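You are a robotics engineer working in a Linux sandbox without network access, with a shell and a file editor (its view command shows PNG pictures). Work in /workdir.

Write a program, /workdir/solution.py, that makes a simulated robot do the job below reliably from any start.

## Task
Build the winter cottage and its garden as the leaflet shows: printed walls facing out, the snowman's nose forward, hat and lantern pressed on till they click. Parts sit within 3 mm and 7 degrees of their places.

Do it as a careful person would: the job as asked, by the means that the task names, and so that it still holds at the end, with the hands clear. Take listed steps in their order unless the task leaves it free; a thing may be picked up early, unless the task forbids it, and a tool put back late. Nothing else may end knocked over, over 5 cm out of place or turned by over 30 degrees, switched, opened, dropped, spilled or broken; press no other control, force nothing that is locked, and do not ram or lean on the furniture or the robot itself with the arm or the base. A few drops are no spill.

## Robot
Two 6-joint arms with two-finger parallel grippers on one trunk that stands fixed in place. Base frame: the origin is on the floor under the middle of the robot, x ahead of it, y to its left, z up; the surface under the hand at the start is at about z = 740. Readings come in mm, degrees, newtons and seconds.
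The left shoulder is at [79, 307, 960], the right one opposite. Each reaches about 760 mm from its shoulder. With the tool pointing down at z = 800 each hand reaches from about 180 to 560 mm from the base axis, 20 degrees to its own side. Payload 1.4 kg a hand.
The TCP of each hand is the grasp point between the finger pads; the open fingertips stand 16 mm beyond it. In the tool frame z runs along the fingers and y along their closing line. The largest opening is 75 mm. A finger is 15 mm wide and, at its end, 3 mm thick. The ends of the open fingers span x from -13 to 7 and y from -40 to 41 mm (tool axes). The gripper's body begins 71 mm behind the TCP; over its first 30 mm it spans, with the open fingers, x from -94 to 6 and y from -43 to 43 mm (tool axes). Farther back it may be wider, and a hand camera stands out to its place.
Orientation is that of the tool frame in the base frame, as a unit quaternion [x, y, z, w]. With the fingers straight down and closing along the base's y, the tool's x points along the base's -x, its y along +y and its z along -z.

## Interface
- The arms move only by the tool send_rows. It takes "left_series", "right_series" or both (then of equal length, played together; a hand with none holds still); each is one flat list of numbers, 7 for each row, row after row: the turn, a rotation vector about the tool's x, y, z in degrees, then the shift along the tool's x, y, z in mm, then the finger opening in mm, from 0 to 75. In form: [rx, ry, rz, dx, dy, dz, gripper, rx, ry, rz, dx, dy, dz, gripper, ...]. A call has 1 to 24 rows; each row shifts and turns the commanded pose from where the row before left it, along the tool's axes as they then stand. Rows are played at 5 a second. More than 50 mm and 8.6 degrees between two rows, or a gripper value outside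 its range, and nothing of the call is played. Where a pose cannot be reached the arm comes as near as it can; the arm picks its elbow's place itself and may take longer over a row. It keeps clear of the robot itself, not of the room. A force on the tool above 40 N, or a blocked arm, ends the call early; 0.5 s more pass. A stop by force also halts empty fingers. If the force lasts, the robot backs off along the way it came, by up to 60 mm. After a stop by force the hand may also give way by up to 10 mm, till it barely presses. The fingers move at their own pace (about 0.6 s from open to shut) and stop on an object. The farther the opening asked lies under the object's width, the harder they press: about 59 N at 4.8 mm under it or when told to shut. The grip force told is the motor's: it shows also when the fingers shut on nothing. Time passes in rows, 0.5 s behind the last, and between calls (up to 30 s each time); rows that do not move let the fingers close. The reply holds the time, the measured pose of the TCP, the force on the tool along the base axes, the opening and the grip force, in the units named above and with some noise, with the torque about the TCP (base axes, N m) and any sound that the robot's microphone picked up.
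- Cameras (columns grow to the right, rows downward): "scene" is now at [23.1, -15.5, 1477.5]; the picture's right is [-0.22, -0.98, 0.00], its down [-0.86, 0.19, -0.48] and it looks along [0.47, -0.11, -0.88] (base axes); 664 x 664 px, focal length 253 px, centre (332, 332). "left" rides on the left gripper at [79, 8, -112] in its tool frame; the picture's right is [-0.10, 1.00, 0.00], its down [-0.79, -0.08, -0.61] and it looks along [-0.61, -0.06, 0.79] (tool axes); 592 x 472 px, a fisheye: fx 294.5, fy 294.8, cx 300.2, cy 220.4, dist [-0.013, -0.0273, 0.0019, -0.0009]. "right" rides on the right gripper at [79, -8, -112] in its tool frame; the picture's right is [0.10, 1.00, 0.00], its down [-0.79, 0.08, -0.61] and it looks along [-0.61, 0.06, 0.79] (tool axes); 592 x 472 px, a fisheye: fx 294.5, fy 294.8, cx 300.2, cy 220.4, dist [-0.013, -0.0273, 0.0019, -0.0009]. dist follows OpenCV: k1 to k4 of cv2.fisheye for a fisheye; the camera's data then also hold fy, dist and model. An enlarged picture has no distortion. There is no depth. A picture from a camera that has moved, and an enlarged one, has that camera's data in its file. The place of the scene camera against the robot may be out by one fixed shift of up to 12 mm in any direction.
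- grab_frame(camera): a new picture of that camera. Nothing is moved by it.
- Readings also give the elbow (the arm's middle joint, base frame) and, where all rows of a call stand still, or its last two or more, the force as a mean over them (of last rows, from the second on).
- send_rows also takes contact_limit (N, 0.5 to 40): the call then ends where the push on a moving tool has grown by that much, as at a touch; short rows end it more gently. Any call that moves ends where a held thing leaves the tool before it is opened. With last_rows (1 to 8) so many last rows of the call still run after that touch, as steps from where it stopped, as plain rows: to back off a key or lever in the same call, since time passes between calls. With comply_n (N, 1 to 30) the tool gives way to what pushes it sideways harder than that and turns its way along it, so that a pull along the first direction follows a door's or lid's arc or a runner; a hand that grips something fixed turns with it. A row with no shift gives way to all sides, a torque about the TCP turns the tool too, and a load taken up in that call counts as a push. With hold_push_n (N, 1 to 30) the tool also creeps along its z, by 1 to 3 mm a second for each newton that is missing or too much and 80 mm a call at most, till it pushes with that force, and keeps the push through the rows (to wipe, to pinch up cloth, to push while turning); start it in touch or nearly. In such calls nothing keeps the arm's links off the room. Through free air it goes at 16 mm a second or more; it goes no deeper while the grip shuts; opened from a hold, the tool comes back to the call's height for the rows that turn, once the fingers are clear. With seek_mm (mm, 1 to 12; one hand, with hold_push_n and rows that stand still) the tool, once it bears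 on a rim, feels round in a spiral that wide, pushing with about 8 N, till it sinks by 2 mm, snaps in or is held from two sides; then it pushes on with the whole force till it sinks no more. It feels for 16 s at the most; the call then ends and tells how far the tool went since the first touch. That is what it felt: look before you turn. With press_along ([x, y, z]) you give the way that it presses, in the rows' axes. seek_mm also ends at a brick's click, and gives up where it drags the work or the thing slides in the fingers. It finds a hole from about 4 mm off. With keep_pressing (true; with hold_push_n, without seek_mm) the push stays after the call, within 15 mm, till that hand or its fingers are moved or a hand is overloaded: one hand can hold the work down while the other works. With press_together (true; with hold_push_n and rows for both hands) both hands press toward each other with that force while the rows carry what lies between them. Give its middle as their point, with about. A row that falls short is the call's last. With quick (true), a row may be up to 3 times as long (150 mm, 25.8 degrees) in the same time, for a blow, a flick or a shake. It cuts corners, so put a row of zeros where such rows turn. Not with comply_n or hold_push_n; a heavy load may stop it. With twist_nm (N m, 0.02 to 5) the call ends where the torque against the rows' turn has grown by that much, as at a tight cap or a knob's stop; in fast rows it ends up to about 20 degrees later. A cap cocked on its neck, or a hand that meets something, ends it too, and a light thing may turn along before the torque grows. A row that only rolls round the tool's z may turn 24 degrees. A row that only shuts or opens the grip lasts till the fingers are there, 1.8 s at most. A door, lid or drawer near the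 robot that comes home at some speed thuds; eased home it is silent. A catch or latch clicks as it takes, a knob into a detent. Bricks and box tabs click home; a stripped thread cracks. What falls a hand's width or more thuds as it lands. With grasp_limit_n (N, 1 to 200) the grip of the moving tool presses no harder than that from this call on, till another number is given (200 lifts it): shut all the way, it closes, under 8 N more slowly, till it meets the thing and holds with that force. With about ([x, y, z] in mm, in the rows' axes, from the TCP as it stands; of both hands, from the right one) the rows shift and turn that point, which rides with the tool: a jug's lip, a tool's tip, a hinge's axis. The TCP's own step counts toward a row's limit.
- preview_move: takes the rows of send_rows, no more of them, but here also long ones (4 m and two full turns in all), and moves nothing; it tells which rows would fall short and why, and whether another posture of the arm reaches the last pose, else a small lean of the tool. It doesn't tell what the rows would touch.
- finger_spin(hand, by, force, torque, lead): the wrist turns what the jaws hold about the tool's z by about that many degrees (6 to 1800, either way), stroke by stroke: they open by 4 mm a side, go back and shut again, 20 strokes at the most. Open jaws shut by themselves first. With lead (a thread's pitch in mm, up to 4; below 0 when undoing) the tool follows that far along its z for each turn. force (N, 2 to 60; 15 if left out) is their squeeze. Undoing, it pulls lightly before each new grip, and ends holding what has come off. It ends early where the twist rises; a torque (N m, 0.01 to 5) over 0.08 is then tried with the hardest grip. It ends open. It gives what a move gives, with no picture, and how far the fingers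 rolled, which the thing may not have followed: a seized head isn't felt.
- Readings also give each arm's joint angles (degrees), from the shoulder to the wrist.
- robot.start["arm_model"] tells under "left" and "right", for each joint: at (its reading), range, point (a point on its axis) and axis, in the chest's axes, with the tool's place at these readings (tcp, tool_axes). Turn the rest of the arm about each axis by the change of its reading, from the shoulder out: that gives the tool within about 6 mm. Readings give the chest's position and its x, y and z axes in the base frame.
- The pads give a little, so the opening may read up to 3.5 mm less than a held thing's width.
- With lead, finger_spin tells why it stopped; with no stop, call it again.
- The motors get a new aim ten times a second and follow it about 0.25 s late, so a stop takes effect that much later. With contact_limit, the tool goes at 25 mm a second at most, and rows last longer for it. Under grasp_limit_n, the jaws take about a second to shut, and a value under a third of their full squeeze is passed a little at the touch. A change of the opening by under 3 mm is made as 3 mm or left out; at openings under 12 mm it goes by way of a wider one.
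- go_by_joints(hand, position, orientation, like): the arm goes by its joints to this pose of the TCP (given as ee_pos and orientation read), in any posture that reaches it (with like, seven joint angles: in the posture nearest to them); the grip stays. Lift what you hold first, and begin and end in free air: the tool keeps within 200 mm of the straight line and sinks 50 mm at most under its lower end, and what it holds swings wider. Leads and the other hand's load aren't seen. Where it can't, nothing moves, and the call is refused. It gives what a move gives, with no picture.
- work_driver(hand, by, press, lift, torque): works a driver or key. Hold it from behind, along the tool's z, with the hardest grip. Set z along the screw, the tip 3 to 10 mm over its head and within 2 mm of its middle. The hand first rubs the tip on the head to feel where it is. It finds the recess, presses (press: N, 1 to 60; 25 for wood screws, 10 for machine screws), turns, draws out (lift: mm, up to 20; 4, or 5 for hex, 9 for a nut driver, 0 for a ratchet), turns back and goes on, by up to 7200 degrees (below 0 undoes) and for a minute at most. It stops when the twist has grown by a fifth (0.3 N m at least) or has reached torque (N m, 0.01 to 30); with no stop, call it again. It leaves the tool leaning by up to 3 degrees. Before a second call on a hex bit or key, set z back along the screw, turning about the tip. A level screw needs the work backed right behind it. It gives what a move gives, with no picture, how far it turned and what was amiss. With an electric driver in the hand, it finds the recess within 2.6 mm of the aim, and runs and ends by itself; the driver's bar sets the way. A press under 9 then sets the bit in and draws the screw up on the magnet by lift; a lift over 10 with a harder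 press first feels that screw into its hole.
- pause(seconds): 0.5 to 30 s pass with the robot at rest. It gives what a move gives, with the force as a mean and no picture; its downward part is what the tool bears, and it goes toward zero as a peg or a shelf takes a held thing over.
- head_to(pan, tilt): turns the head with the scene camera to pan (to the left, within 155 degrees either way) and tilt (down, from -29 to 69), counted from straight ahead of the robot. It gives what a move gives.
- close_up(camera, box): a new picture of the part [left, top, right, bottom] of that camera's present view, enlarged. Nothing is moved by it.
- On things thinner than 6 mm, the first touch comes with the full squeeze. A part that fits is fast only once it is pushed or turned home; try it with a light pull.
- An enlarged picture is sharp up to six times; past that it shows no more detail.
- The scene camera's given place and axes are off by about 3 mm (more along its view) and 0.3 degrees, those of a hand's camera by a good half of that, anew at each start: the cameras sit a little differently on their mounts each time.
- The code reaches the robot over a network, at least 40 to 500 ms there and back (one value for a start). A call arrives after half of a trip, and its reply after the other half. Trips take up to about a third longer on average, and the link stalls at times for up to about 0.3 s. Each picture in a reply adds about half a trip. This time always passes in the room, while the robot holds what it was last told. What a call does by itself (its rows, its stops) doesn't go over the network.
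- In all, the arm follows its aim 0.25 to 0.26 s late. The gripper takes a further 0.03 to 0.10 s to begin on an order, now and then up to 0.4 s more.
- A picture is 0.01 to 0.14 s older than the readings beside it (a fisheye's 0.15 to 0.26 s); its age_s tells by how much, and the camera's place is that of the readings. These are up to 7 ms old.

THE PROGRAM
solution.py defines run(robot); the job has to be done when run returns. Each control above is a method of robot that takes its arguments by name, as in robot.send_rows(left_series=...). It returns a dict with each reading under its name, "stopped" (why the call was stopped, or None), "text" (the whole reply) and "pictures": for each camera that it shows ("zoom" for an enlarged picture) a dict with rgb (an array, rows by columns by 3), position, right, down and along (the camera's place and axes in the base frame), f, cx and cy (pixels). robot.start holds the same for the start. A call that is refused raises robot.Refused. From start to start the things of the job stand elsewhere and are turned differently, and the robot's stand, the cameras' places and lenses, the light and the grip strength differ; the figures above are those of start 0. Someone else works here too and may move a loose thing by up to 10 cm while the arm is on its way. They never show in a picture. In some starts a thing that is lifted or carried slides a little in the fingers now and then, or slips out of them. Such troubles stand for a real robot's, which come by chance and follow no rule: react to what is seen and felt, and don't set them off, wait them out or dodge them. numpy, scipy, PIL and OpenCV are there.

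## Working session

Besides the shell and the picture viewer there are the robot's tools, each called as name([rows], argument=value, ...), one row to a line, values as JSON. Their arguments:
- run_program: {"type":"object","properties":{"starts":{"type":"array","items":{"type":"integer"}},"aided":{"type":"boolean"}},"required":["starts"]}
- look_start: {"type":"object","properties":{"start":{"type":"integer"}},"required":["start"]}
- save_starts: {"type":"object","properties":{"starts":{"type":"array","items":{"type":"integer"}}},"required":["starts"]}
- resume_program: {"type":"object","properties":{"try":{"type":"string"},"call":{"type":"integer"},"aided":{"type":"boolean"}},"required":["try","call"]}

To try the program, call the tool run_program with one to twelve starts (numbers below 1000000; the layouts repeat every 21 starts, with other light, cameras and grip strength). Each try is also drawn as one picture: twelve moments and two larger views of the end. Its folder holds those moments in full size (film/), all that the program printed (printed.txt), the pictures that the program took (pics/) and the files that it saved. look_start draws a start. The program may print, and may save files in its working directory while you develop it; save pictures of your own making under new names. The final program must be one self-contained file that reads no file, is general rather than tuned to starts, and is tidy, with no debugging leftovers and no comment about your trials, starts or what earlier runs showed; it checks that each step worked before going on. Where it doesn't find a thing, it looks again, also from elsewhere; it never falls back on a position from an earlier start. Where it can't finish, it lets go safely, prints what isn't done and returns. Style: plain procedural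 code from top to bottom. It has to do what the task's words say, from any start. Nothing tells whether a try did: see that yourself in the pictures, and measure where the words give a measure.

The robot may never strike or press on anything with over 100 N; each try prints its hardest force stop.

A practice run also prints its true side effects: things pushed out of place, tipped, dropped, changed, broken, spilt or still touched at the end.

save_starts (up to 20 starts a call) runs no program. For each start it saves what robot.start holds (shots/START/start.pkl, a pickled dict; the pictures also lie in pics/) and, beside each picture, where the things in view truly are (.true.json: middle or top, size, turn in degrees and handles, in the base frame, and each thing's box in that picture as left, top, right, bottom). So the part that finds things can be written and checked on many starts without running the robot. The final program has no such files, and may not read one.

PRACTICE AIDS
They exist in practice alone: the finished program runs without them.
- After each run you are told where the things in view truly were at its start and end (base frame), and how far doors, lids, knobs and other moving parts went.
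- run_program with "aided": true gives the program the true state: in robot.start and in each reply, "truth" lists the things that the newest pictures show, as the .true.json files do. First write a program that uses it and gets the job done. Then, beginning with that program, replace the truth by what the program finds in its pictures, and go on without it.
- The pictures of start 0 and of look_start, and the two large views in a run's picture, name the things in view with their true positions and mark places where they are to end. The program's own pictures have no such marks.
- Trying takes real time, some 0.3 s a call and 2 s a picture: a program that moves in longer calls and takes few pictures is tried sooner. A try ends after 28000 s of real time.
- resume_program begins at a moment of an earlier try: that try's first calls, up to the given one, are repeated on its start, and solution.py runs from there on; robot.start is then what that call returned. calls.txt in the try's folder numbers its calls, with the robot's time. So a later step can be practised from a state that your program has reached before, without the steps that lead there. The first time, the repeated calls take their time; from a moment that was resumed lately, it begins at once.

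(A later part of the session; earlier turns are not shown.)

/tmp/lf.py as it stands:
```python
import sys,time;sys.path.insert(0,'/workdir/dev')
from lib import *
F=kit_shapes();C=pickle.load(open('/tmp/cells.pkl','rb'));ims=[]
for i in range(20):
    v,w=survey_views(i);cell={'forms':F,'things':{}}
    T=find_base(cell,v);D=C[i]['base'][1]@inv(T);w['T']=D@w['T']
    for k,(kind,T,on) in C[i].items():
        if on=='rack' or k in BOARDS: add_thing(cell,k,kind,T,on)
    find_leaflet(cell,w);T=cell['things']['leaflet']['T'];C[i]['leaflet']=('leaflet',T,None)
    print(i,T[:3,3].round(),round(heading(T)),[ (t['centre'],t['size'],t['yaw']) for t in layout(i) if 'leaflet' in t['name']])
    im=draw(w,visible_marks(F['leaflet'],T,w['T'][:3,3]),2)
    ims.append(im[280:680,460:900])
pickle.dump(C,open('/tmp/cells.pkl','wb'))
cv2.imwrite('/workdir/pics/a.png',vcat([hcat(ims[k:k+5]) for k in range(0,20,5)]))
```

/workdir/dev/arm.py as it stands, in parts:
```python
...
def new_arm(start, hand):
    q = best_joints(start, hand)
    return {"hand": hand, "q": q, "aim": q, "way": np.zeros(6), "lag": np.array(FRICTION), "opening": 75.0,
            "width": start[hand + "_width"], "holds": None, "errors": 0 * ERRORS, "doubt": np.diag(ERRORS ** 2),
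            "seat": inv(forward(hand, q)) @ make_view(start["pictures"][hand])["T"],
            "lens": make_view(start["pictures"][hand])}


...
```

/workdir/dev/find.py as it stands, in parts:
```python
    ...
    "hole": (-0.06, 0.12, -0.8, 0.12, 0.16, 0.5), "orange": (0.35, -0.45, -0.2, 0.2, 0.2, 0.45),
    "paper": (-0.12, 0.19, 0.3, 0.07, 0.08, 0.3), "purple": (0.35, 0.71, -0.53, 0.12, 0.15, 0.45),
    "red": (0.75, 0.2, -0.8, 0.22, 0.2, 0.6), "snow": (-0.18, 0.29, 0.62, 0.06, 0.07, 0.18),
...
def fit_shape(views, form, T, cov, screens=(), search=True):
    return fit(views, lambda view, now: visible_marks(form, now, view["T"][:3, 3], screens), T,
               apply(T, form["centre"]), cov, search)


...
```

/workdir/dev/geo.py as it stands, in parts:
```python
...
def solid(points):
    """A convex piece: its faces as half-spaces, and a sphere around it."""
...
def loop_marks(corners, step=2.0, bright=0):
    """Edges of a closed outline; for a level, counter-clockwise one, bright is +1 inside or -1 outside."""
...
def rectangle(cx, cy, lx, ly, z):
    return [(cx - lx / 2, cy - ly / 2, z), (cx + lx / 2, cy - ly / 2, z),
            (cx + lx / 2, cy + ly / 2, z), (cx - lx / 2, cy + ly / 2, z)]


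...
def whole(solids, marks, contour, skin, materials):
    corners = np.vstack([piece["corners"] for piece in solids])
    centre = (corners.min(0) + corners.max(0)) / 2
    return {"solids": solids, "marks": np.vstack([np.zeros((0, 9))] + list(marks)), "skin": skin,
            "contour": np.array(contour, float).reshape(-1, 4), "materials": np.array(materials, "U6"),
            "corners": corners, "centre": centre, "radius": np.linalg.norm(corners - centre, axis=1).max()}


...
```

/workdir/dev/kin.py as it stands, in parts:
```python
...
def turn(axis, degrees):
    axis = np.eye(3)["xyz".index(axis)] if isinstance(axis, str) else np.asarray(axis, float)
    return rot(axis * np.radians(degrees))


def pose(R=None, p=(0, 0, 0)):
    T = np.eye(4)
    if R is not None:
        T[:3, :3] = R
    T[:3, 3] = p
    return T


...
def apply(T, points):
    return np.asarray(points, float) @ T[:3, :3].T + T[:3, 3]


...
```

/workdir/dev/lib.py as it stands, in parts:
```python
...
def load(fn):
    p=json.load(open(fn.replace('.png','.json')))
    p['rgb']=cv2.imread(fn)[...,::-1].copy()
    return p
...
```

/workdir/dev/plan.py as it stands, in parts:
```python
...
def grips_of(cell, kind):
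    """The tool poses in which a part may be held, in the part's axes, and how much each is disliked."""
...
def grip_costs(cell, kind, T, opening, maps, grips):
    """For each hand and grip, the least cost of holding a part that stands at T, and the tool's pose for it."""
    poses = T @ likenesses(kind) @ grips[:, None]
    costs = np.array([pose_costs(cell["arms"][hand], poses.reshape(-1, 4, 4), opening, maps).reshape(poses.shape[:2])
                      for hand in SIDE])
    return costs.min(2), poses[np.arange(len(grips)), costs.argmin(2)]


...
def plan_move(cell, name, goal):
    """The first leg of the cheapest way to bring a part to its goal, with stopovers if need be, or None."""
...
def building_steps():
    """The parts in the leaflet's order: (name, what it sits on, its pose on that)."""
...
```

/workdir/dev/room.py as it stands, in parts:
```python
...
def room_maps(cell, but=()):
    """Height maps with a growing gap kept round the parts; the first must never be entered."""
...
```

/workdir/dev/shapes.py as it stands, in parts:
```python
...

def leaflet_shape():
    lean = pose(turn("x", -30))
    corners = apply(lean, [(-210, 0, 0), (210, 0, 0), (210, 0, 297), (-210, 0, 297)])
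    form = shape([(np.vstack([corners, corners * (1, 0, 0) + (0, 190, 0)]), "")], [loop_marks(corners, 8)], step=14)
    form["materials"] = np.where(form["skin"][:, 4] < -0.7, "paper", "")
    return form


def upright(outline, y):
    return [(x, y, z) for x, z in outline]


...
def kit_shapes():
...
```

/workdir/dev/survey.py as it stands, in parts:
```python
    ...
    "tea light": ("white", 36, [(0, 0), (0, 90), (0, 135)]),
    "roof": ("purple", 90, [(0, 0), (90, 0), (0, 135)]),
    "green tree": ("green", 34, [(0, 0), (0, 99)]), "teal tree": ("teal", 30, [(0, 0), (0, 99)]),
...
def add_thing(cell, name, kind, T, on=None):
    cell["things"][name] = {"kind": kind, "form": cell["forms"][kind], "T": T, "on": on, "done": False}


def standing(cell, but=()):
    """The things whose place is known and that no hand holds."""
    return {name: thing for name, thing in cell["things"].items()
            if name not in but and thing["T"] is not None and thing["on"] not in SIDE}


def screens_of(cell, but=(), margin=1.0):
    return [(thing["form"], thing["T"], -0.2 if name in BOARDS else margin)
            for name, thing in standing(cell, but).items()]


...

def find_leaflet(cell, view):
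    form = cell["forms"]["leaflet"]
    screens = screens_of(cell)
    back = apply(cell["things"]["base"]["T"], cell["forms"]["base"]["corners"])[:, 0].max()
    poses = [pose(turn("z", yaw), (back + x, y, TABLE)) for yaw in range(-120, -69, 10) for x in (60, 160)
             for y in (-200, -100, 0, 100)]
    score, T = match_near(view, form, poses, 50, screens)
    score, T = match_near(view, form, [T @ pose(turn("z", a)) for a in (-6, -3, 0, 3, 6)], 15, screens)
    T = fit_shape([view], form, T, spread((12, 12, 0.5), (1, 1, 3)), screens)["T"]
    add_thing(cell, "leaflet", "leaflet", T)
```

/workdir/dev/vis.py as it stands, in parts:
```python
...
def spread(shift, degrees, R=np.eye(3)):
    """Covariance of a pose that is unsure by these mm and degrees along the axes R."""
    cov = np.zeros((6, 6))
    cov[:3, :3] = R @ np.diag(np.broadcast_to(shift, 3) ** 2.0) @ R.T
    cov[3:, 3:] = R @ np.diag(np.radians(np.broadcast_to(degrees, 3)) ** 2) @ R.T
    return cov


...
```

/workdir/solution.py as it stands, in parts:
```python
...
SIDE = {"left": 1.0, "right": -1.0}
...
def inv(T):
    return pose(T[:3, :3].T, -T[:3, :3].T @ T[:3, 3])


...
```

View /workdir/pics/a.png

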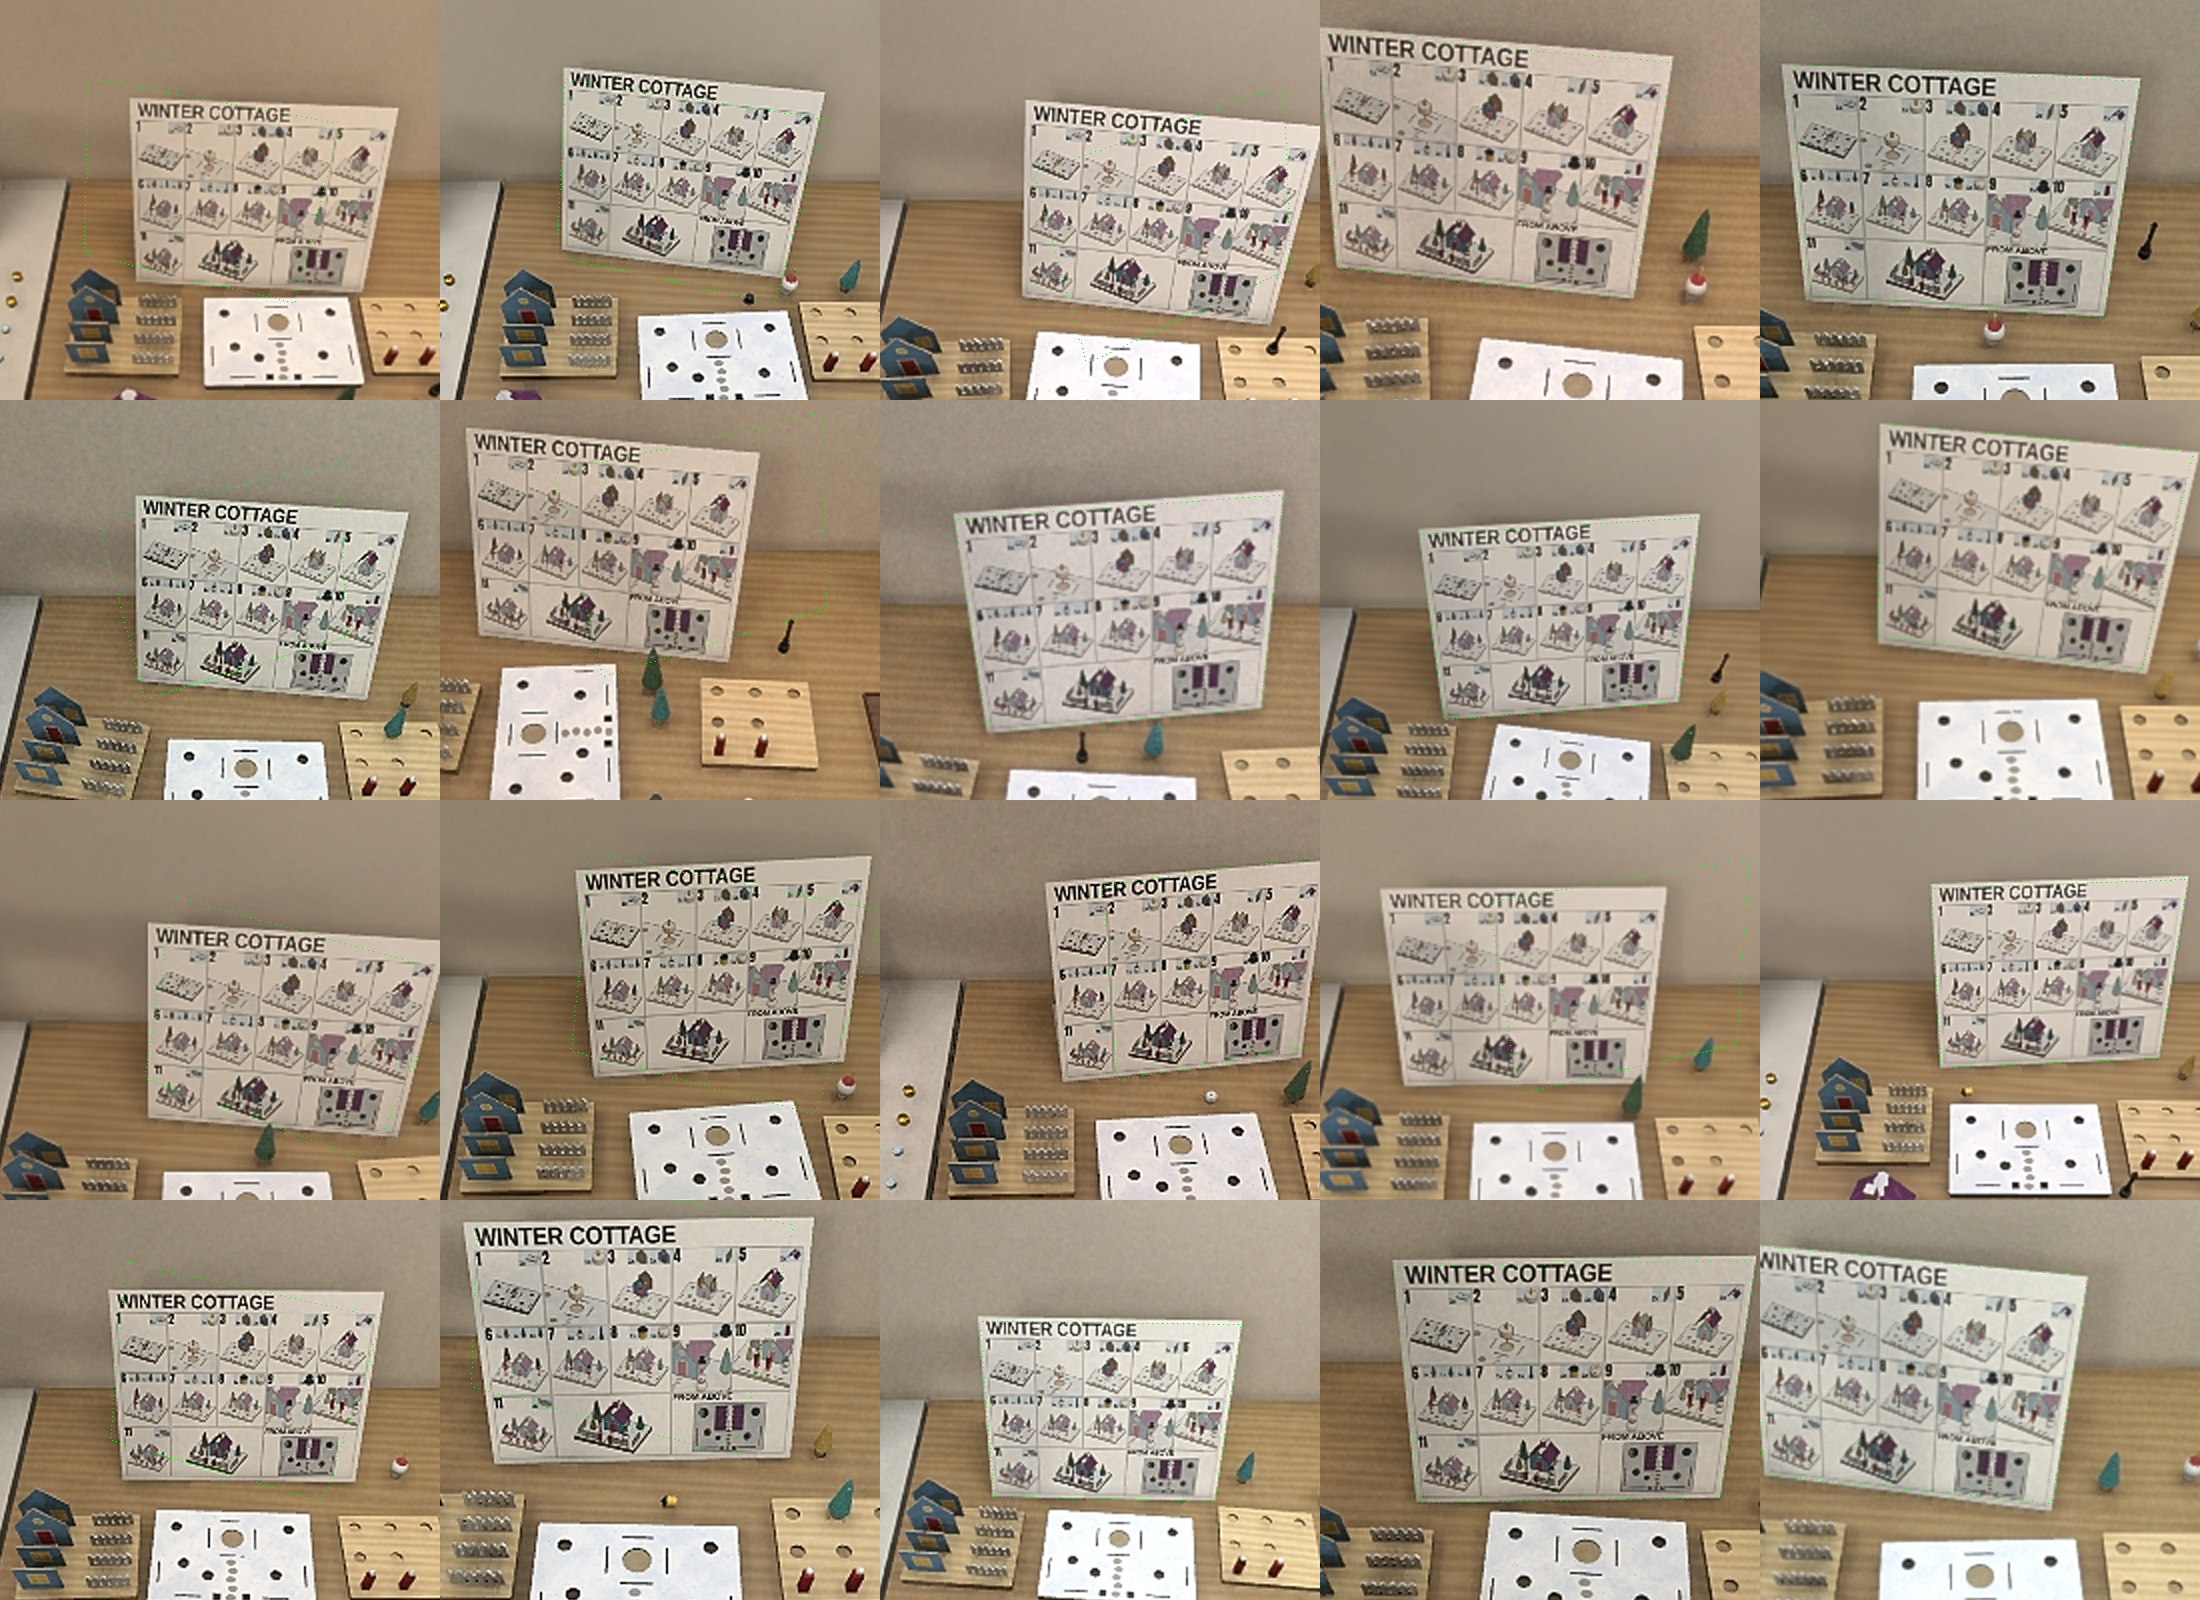

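```bash
cd /workdir/dev
python3 - <<'E'
s=open('survey.py').read()
a=s.index("def find_leaflet")
s=s[:a]+'''def find_leaflet(cell, view):
    form, screens = cell["forms"]["leaflet"], screens_of(cell)
    back = apply(cell["things"]["base"]["T"], cell["forms"]["base"]["corners"])[:, 0].max()
    fits = [fit_shape([view], form, pose(turn("z", -93), (back + x, y, TABLE)), spread((25, 30, 0.5), (0.5, 0.5, 6)), screens)
            for x in (50, 120) for y in (-160, -90, -20, 50)]
    T = max(fits, key=lambda found: found["share"])["T"]
    add_thing(cell, "leaflet", "leaflet", fit_shape([view], form, T, spread((8, 8, 0.5), (0.5, 0.5, 2)), screens)["T"])
'''
open('survey.py','w').write(s)
s=open('shapes.py').read()
a=s.index("def leaflet_shape");b=s.index("def upright")
s=s[:a]+'''def leaflet_shape():
    sheet = rectangle(0, 148.5, 420, 297, 0)
    corners = apply(pose(turn("x", 60)), sheet)
    marks = loop_marks(sheet, 8, 1) @ np.kron(np.eye(3), turn("x", 60).T)
    return whole([solid(np.vstack([corners, corners * (1, 0, 0) + (0, 190, 0)]))], [marks], [], None, [])


'''+s[b:]
open('shapes.py','w').write(s)
s=open('find.py').read()
s=s.replace('''    "paper": (-0.12, 0.19, 0.3, 0.07, 0.08, 0.3), "purple"''','''    "purple"''')
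open('find.py','w').write(s)
E
sed -i 's/ims.append(im\[280:680,460:900\])/im=cv2.dilate(((im==(0,255,0)).all(2)).astype(np.uint8),np.ones((3,3)))[...,None]*np.uint8([0,0,255])|im;ims.append(cv2.resize(im[280:680,460:900],None,fx=.6,fy=.6,interpolation=cv2.INTER_AREA))/' /tmp/lf.py; python3 /tmp/lf.py | tr '\n' ' '
```

```text
0 [658. -82. 740.] -94 [] 1 [727. -57. 740.] -100 [] 2 [ 594. -106.  740.] -98 [] 3 [607.  52. 740.] -97 [] 4 [564.  21. 740.] -94 [] 5 [658. -81. 740.] -96 [] 6 [714.  59. 740.] -97 [] 7 [567. -62. 740.] -86 [] 8 [603. -67. 740.] -85 [] 9 [676. -75. 740.] -98 [] 10 [ 560. -110.  740.] -96 [] 11 [ 681. -126.  740.] -86 [] 12 [ 686. -162.  741.] -86 [] 13 [656. -14. 740.] -89 [] 14 [ 727. -169.  740.] -88 [] 15 [664. -62. 740.] -91 [] 16 [653.  -3. 740.] -88 [] 17 [638. -36. 740.] -91 [] 18 [585. -57. 740.] -89 [] 19 [608.  91. 741.] -97 [] 
```

View /workdir/pics/a.png

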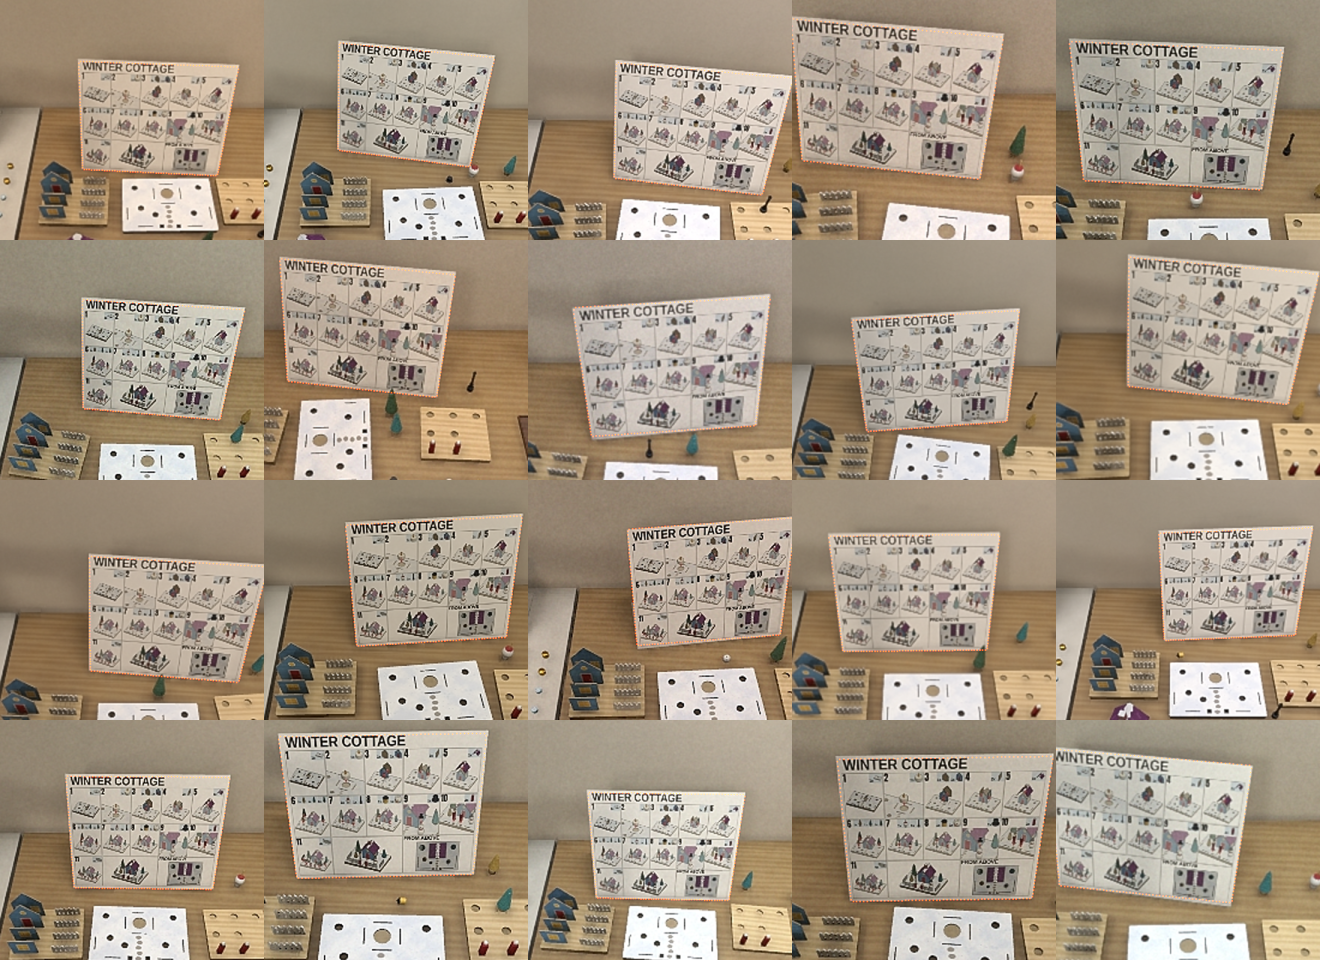

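```bash
cd /workdir/dev
cat > /tmp/pl.py <<'E'
import sys,time;sys.path.insert(0,'/workdir/dev')
from lib import *
F=kit_shapes();C=pickle.load(open('/tmp/cells.pkl','rb'));GR={}
start=pickle.load(open('/workdir/shots/0/start.pkl','rb'))
def mk(i):
    cell={'forms':F,'things':{},'grips':GR,'arms':{h:new_arm(start,h) for h in SIDE}}
    for k,(kind,T,on) in C[i].items(): add_thing(cell,k,kind,T,on)
    ys=np.hstack([apply(t['T'],t['form']['corners'])[:,1] for t in standing(cell).values()])
    cell['band']=(ys.min()-25,ys.max()+25)
    return cell
if __name__=='__main__':
  for i in (map(int,sys.argv[1:]) if len(sys.argv)>1 else range(20)):
    cell=mk(i);s='%d:'%i;t=time.time()
    for name,on,P in building_steps():
        th=cell['things'][name];goal=cell['things'][on]['T']@P
        s+=' '+''.join(w[:2] for w in name.split())+'='
        if th['T'] is None: s+='?'
        for leg in range(4 if th['T'] is not None else 0):
            m=plan_move(cell,name,goal)
            if m is None:
                maps=room_maps(cell,[name]);g,_=grips_of(cell,th['kind'])
                s+='NONE(%d,%d)'%tuple(np.isfinite(grip_costs(cell,th['kind'],T,GRIPS[th['kind']][2]+9,maps,g)[0]).sum() for T in (th['T'],goal));break
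            z=(inv(th['T'])@m['tool'])[2,:3]
            s+='%s%.0f/%.0f'%(m['hand'][0].upper(),np.degrees(np.arctan2(z[0],-z[2])),m['cost'])
            th['T']=m['to']
            if m['on']=='goal': break
            s+='>'
        th['T']=goal
    print(s,'%.0fs'%(time.time()-t))
E
python3 /tmp/pl.py
```

```text
0: teli=R-20/1 wiga=NONE(0,0) doga=L-55/11 siwa1=L-25/16>R-20/3 siwa2=L-25/17>R-20/4 ro=R-30/2 grtr=R-30/2 tetr=R-20/1 gotr=R-15/2 snbo=R-30/1 lapo=R10/2 la=L-55/7 snhe=R-15/4 ha=R-10/2 gapo1=R-30/2 gapo2=R-20/1 fe1=R-30/3 fe2=L-25/2 fe3=L-45/7 fe4=NONE(0,15) 3s
1: teli=R-20/0 wiga=NONE(0,39) doga=L-45/8 siwa1=L-20/15>R-20/3 siwa2=L-20/16>R-20/3 ro=R-35/2 grtr=R-40/3 tetr=R-35/2 gotr=R-15/1 snbo=R-35/2 lapo=R10/2 la=R-75/12 snhe=R-15/2 ha=R-35/7 gapo1=R-30/2 gapo2=R-20/1 fe1=R-30/4 fe2=L-20/2 fe3=L-45/6 fe4=NONE(0,17) 2s
2: teli=R-15/0 wiga=L-35/9 doga=L-20/2 siwa1=L-25/9 siwa2=L-20/5 ro=R-25/2 grtr=R-25/2 tetr=R-10/0 gotr=R-40/4 snbo=R-30/1 lapo=R10/2 la=R-55/7 snhe=? ha=R20/4 gapo1=R-30/2 gapo2=R-20/1 fe1=R-25/2 fe2=L-15/1 fe3=L-15/2 fe4=L-20/2 2s
3: teli=R-10/0 wiga=L-30/7 doga=L-15/2 siwa1=L-20/6 siwa2=L-20/5 ro=R-20/1 grtr=R-35/2 tetr=R-25/1 gotr=R-10/0 snbo=R-30/1 lapo=? la=R65/13 snhe=R-15/3 ha=R-10/2 gapo1=R-25/3 gapo2=R-20/1 fe1=R-25/3 fe2=L-15/1 fe3=L-15/2 fe4=L-10/2 2s
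4: teli=L-15/1 wiga=L-20/3 doga=L-10/2 siwa1=L-20/5 siwa2=L-20/4 ro=R-15/1 grtr=R-15/1 tetr=R-15/0 gotr=R-10/1 snbo=R-30/2 lapo=R-40/3 la=NONE(0,51) snhe=R15/4 ha=R-10/2 gapo1=R-25/3 gapo2=R-20/1 fe1=R-25/2 fe2=L-15/1 fe3=L-15/2 fe4=L-20/2 2s
5: teli=L-25/1 wiga=L-35/11 doga=L-20/4 siwa1=L-5/14>R-20/3 siwa2=L-20/4 ro=R-25/2 grtr=R-25/1 tetr=R-15/0 gotr=R-35/3 snbo=R30/5 lapo=R10/2 la=R70/30>L-55/7 snhe=R-15/2 ha=R-10/2 gapo1=R-30/2 gapo2=R-20/1 fe1=R-30/6 fe2=L-15/1 fe3=L-20/3 fe4=L-20/4 4s
6: teli=L-15/0 wiga=NONE(0,32) doga=L10/16>L-20/1 siwa1=L-20/6 siwa2=L-20/9 ro=L-20/1 grtr=R-40/3 tetr=L-30/5 gotr=R-30/1 snbo=R-55/5 lapo=R-45/3 la=L-55/8 snhe=L-35/7 ha=L-30/6 gapo1=R-40/3 gapo2=R-35/5 fe1=NONE(18,0) fe2=L-0/1 fe3=L-30/12 fe4=NONE(0,21) 2s
7: teli=L30/4 wiga=L-15/2 doga=L-5/2 siwa1=L-20/5 siwa2=L-20/4 ro=R-35/2 grtr=R20/3 tetr=R-15/0 gotr=R-10/0 snbo=R-30/1 lapo=L-40/4 la=NONE(0,49) snhe=R5/3 ha=R-10/2 gapo1=R-25/3 gapo2=R-20/1 fe1=L-15/2 fe2=L-15/1 fe3=L-5/1 fe4=L-20/2 3s
8: teli=R-15/0 wiga=L-5/14>R-20/2 doga=L-25/4 siwa1=L-5/14>R-20/3 siwa2=L-20/6 ro=R-25/1 grtr=R-25/2 tetr=R-10/0 gotr=R-20/3 snbo=R-30/1 lapo=R-45/3 la=R65/16 snhe=R5/3 ha=R-10/2 gapo1=R-30/2 gapo2=R-20/1 fe1=R-30/4 fe2=L-15/1 fe3=L-20/2 fe4=L-10/2 4s
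9: teli=R-20/1 wiga=L-20/18>R-40/5 doga=L-35/5 siwa1=L-10/15>R-20/4 siwa2=L-25/11 ro=R-45/4 grtr=R-35/2 tetr=R-20/1 gotr=R-35/3 snbo=R-40/2 lapo=R-45/3 la=R-45/5 snhe=R-15/3 ha=R-10/2 gapo1=R-30/2 gapo2=R-20/1 fe1=L-15/12>R-20/1 fe2=L-15/1 fe3=L-25/4 fe4=L-30/3 2s
10: teli=R-10/0 wiga=L-20/3 doga=L-10/2 siwa1=L-20/5 siwa2=L-20/4 ro=R-25/1 grtr=R-15/1 tetr=R-20/1 gotr=R15/2 snbo=R-30/1 lapo=R25/8 la=R75/33>L-50/6 snhe=R-5/4 ha=R10/9 gapo1=R-25/3 gapo2=R-20/1 fe1=R-25/1 fe2=L-15/1 fe3=L-15/2 fe4=L-10/1 4s
11: teli=R-20/0 wiga=L-25/24>R-40/8 doga=L-40/6 siwa1=L-15/15>R-20/3 siwa2=L-15/15>R-20/3 ro=R-30/1 grtr=R-30/2 tetr=R-20/1 gotr=R-10/1 snbo=R-30/1 lapo=R-40/3 la=L-45/6 snhe=R-5/3 ha=R-10/2 gapo1=R-30/2 gapo2=R-20/1 fe1=R-30/4 fe2=L-15/1 fe3=L-40/5 fe4=L-35/5 2s
12: teli=R-15/0 wiga=L-25/17>R-20/3 doga=L-45/6 siwa1=L-15/14>R-20/3 siwa2=L-20/15>R-20/3 ro=R-20/2 grtr=R-25/1 tetr=R-15/0 gotr=R-5/1 snbo=R-50/4 lapo=R10/2 la=R-55/8 snhe=R-25/16>R-5/3 ha=R-10/2 gapo1=R-30/2 gapo2=R-20/1 fe1=R-25/2 fe2=L-15/1 fe3=L-40/5 fe4=L-35/4 5s
13: teli=R-15/0 wiga=L-10/16>R-30/3 doga=L-30/4 siwa1=L-10/14>R-20/3 siwa2=L-20/7 ro=R-25/1 grtr=R-30/2 tetr=R-40/2 gotr=L-30/1 snbo=R-50/4 lapo=R10/3 la=R55/10 snhe=R-15/2 ha=R-10/2 gapo1=R-30/2 gapo2=R-20/1 fe1=R-30/5 fe2=L-15/1 fe3=L-25/3 fe4=L-20/3 2s
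14: teli=R-20/1 wiga=NONE(0,23) doga=NONE(0,70) siwa1=L-20/15>R-20/3 siwa2=L-20/17>R-20/4 ro=R-40/5 grtr=R-40/3 tetr=R-20/1 gotr=R-40/4 snbo=R-30/1 lapo=R15/3 la=NONE(0,50) snhe=R-15/4 ha=R-10/2 gapo1=R-30/2 gapo2=R-20/1 fe1=L-20/13>R-20/1 fe2=L-25/3 fe3=L-50/14 fe4=NONE(0,16) 3s
15: teli=R-20/1 wiga=L-20/17>R-40/5 doga=L-30/4 siwa1=L-5/15>R-20/3 siwa2=L-20/8 ro=R-30/2 grtr=R-40/3 tetr=R-20/0 gotr=R-40/3 snbo=R-40/2 lapo=R10/2 la=R-45/6 snhe=R5/3 ha=R-10/2 gapo1=R-30/2 gapo2=R-20/1 fe1=L-45/6 fe2=L-15/1 fe3=L-25/3 fe4=L-20/3 2s
16: teli=R-20/0 wiga=L-25/6 doga=L-10/2 siwa1=L-20/5 siwa2=L-20/4 ro=L-25/1 grtr=L-25/1 tetr=R-20/1 gotr=R-40/4 snbo=R-30/1 lapo=R10/2 la=NONE(0,61) snhe=R5/3 ha=R-10/2 gapo1=R-30/2 gapo2=R-20/1 fe1=L-25/2 fe2=L-15/1 fe3=L-10/2 fe4=L-20/3 3s
17: teli=L-35/2 wiga=NONE(0,39) doga=L-35/8 siwa1=L-5/15>R-20/3 siwa2=L-25/10 ro=R-30/2 grtr=R-35/4 tetr=R-40/2 gotr=R-40/3 snbo=R-30/1 lapo=R10/2 la=R-60/8 snhe=R-15/2 ha=R-10/2 gapo1=R-30/2 gapo2=R-20/1 fe1=L-45/6 fe2=L-15/1 fe3=L-25/4 fe4=L-30/7 2s
18: teli=L-25/1 wiga=L-45/11 doga=L-25/4 siwa1=L-5/14>R-20/3 siwa2=L-20/6 ro=R-25/2 grtr=L-30/1 tetr=R-10/0 gotr=R-15/2 snbo=R-30/1 lapo=R-40/3 la=NONE(0,61) snhe=R-15/2 ha=R-10/2 gapo1=R-30/2 gapo2=R-20/1 fe1=R-30/2 fe2=L-15/1 fe3=L-20/3 fe4=L-10/2 2s
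19: teli=R-15/0 wiga=L-25/3 doga=L-10/2 siwa1=L-20/5 siwa2=L-20/4 ro=L-25/2 grtr=L-25/1 tetr=R-25/1 gotr=L-25/1 snbo=R-30/1 lapo=R-40/3 la=R-55/7 snhe=R-15/2 ha=R-10/2 gapo1=R-30/2 gapo2=R-20/1 fe1=L-25/3 fe2=L-15/1 fe3=L-10/2 fe4=L-10/2 2s
```

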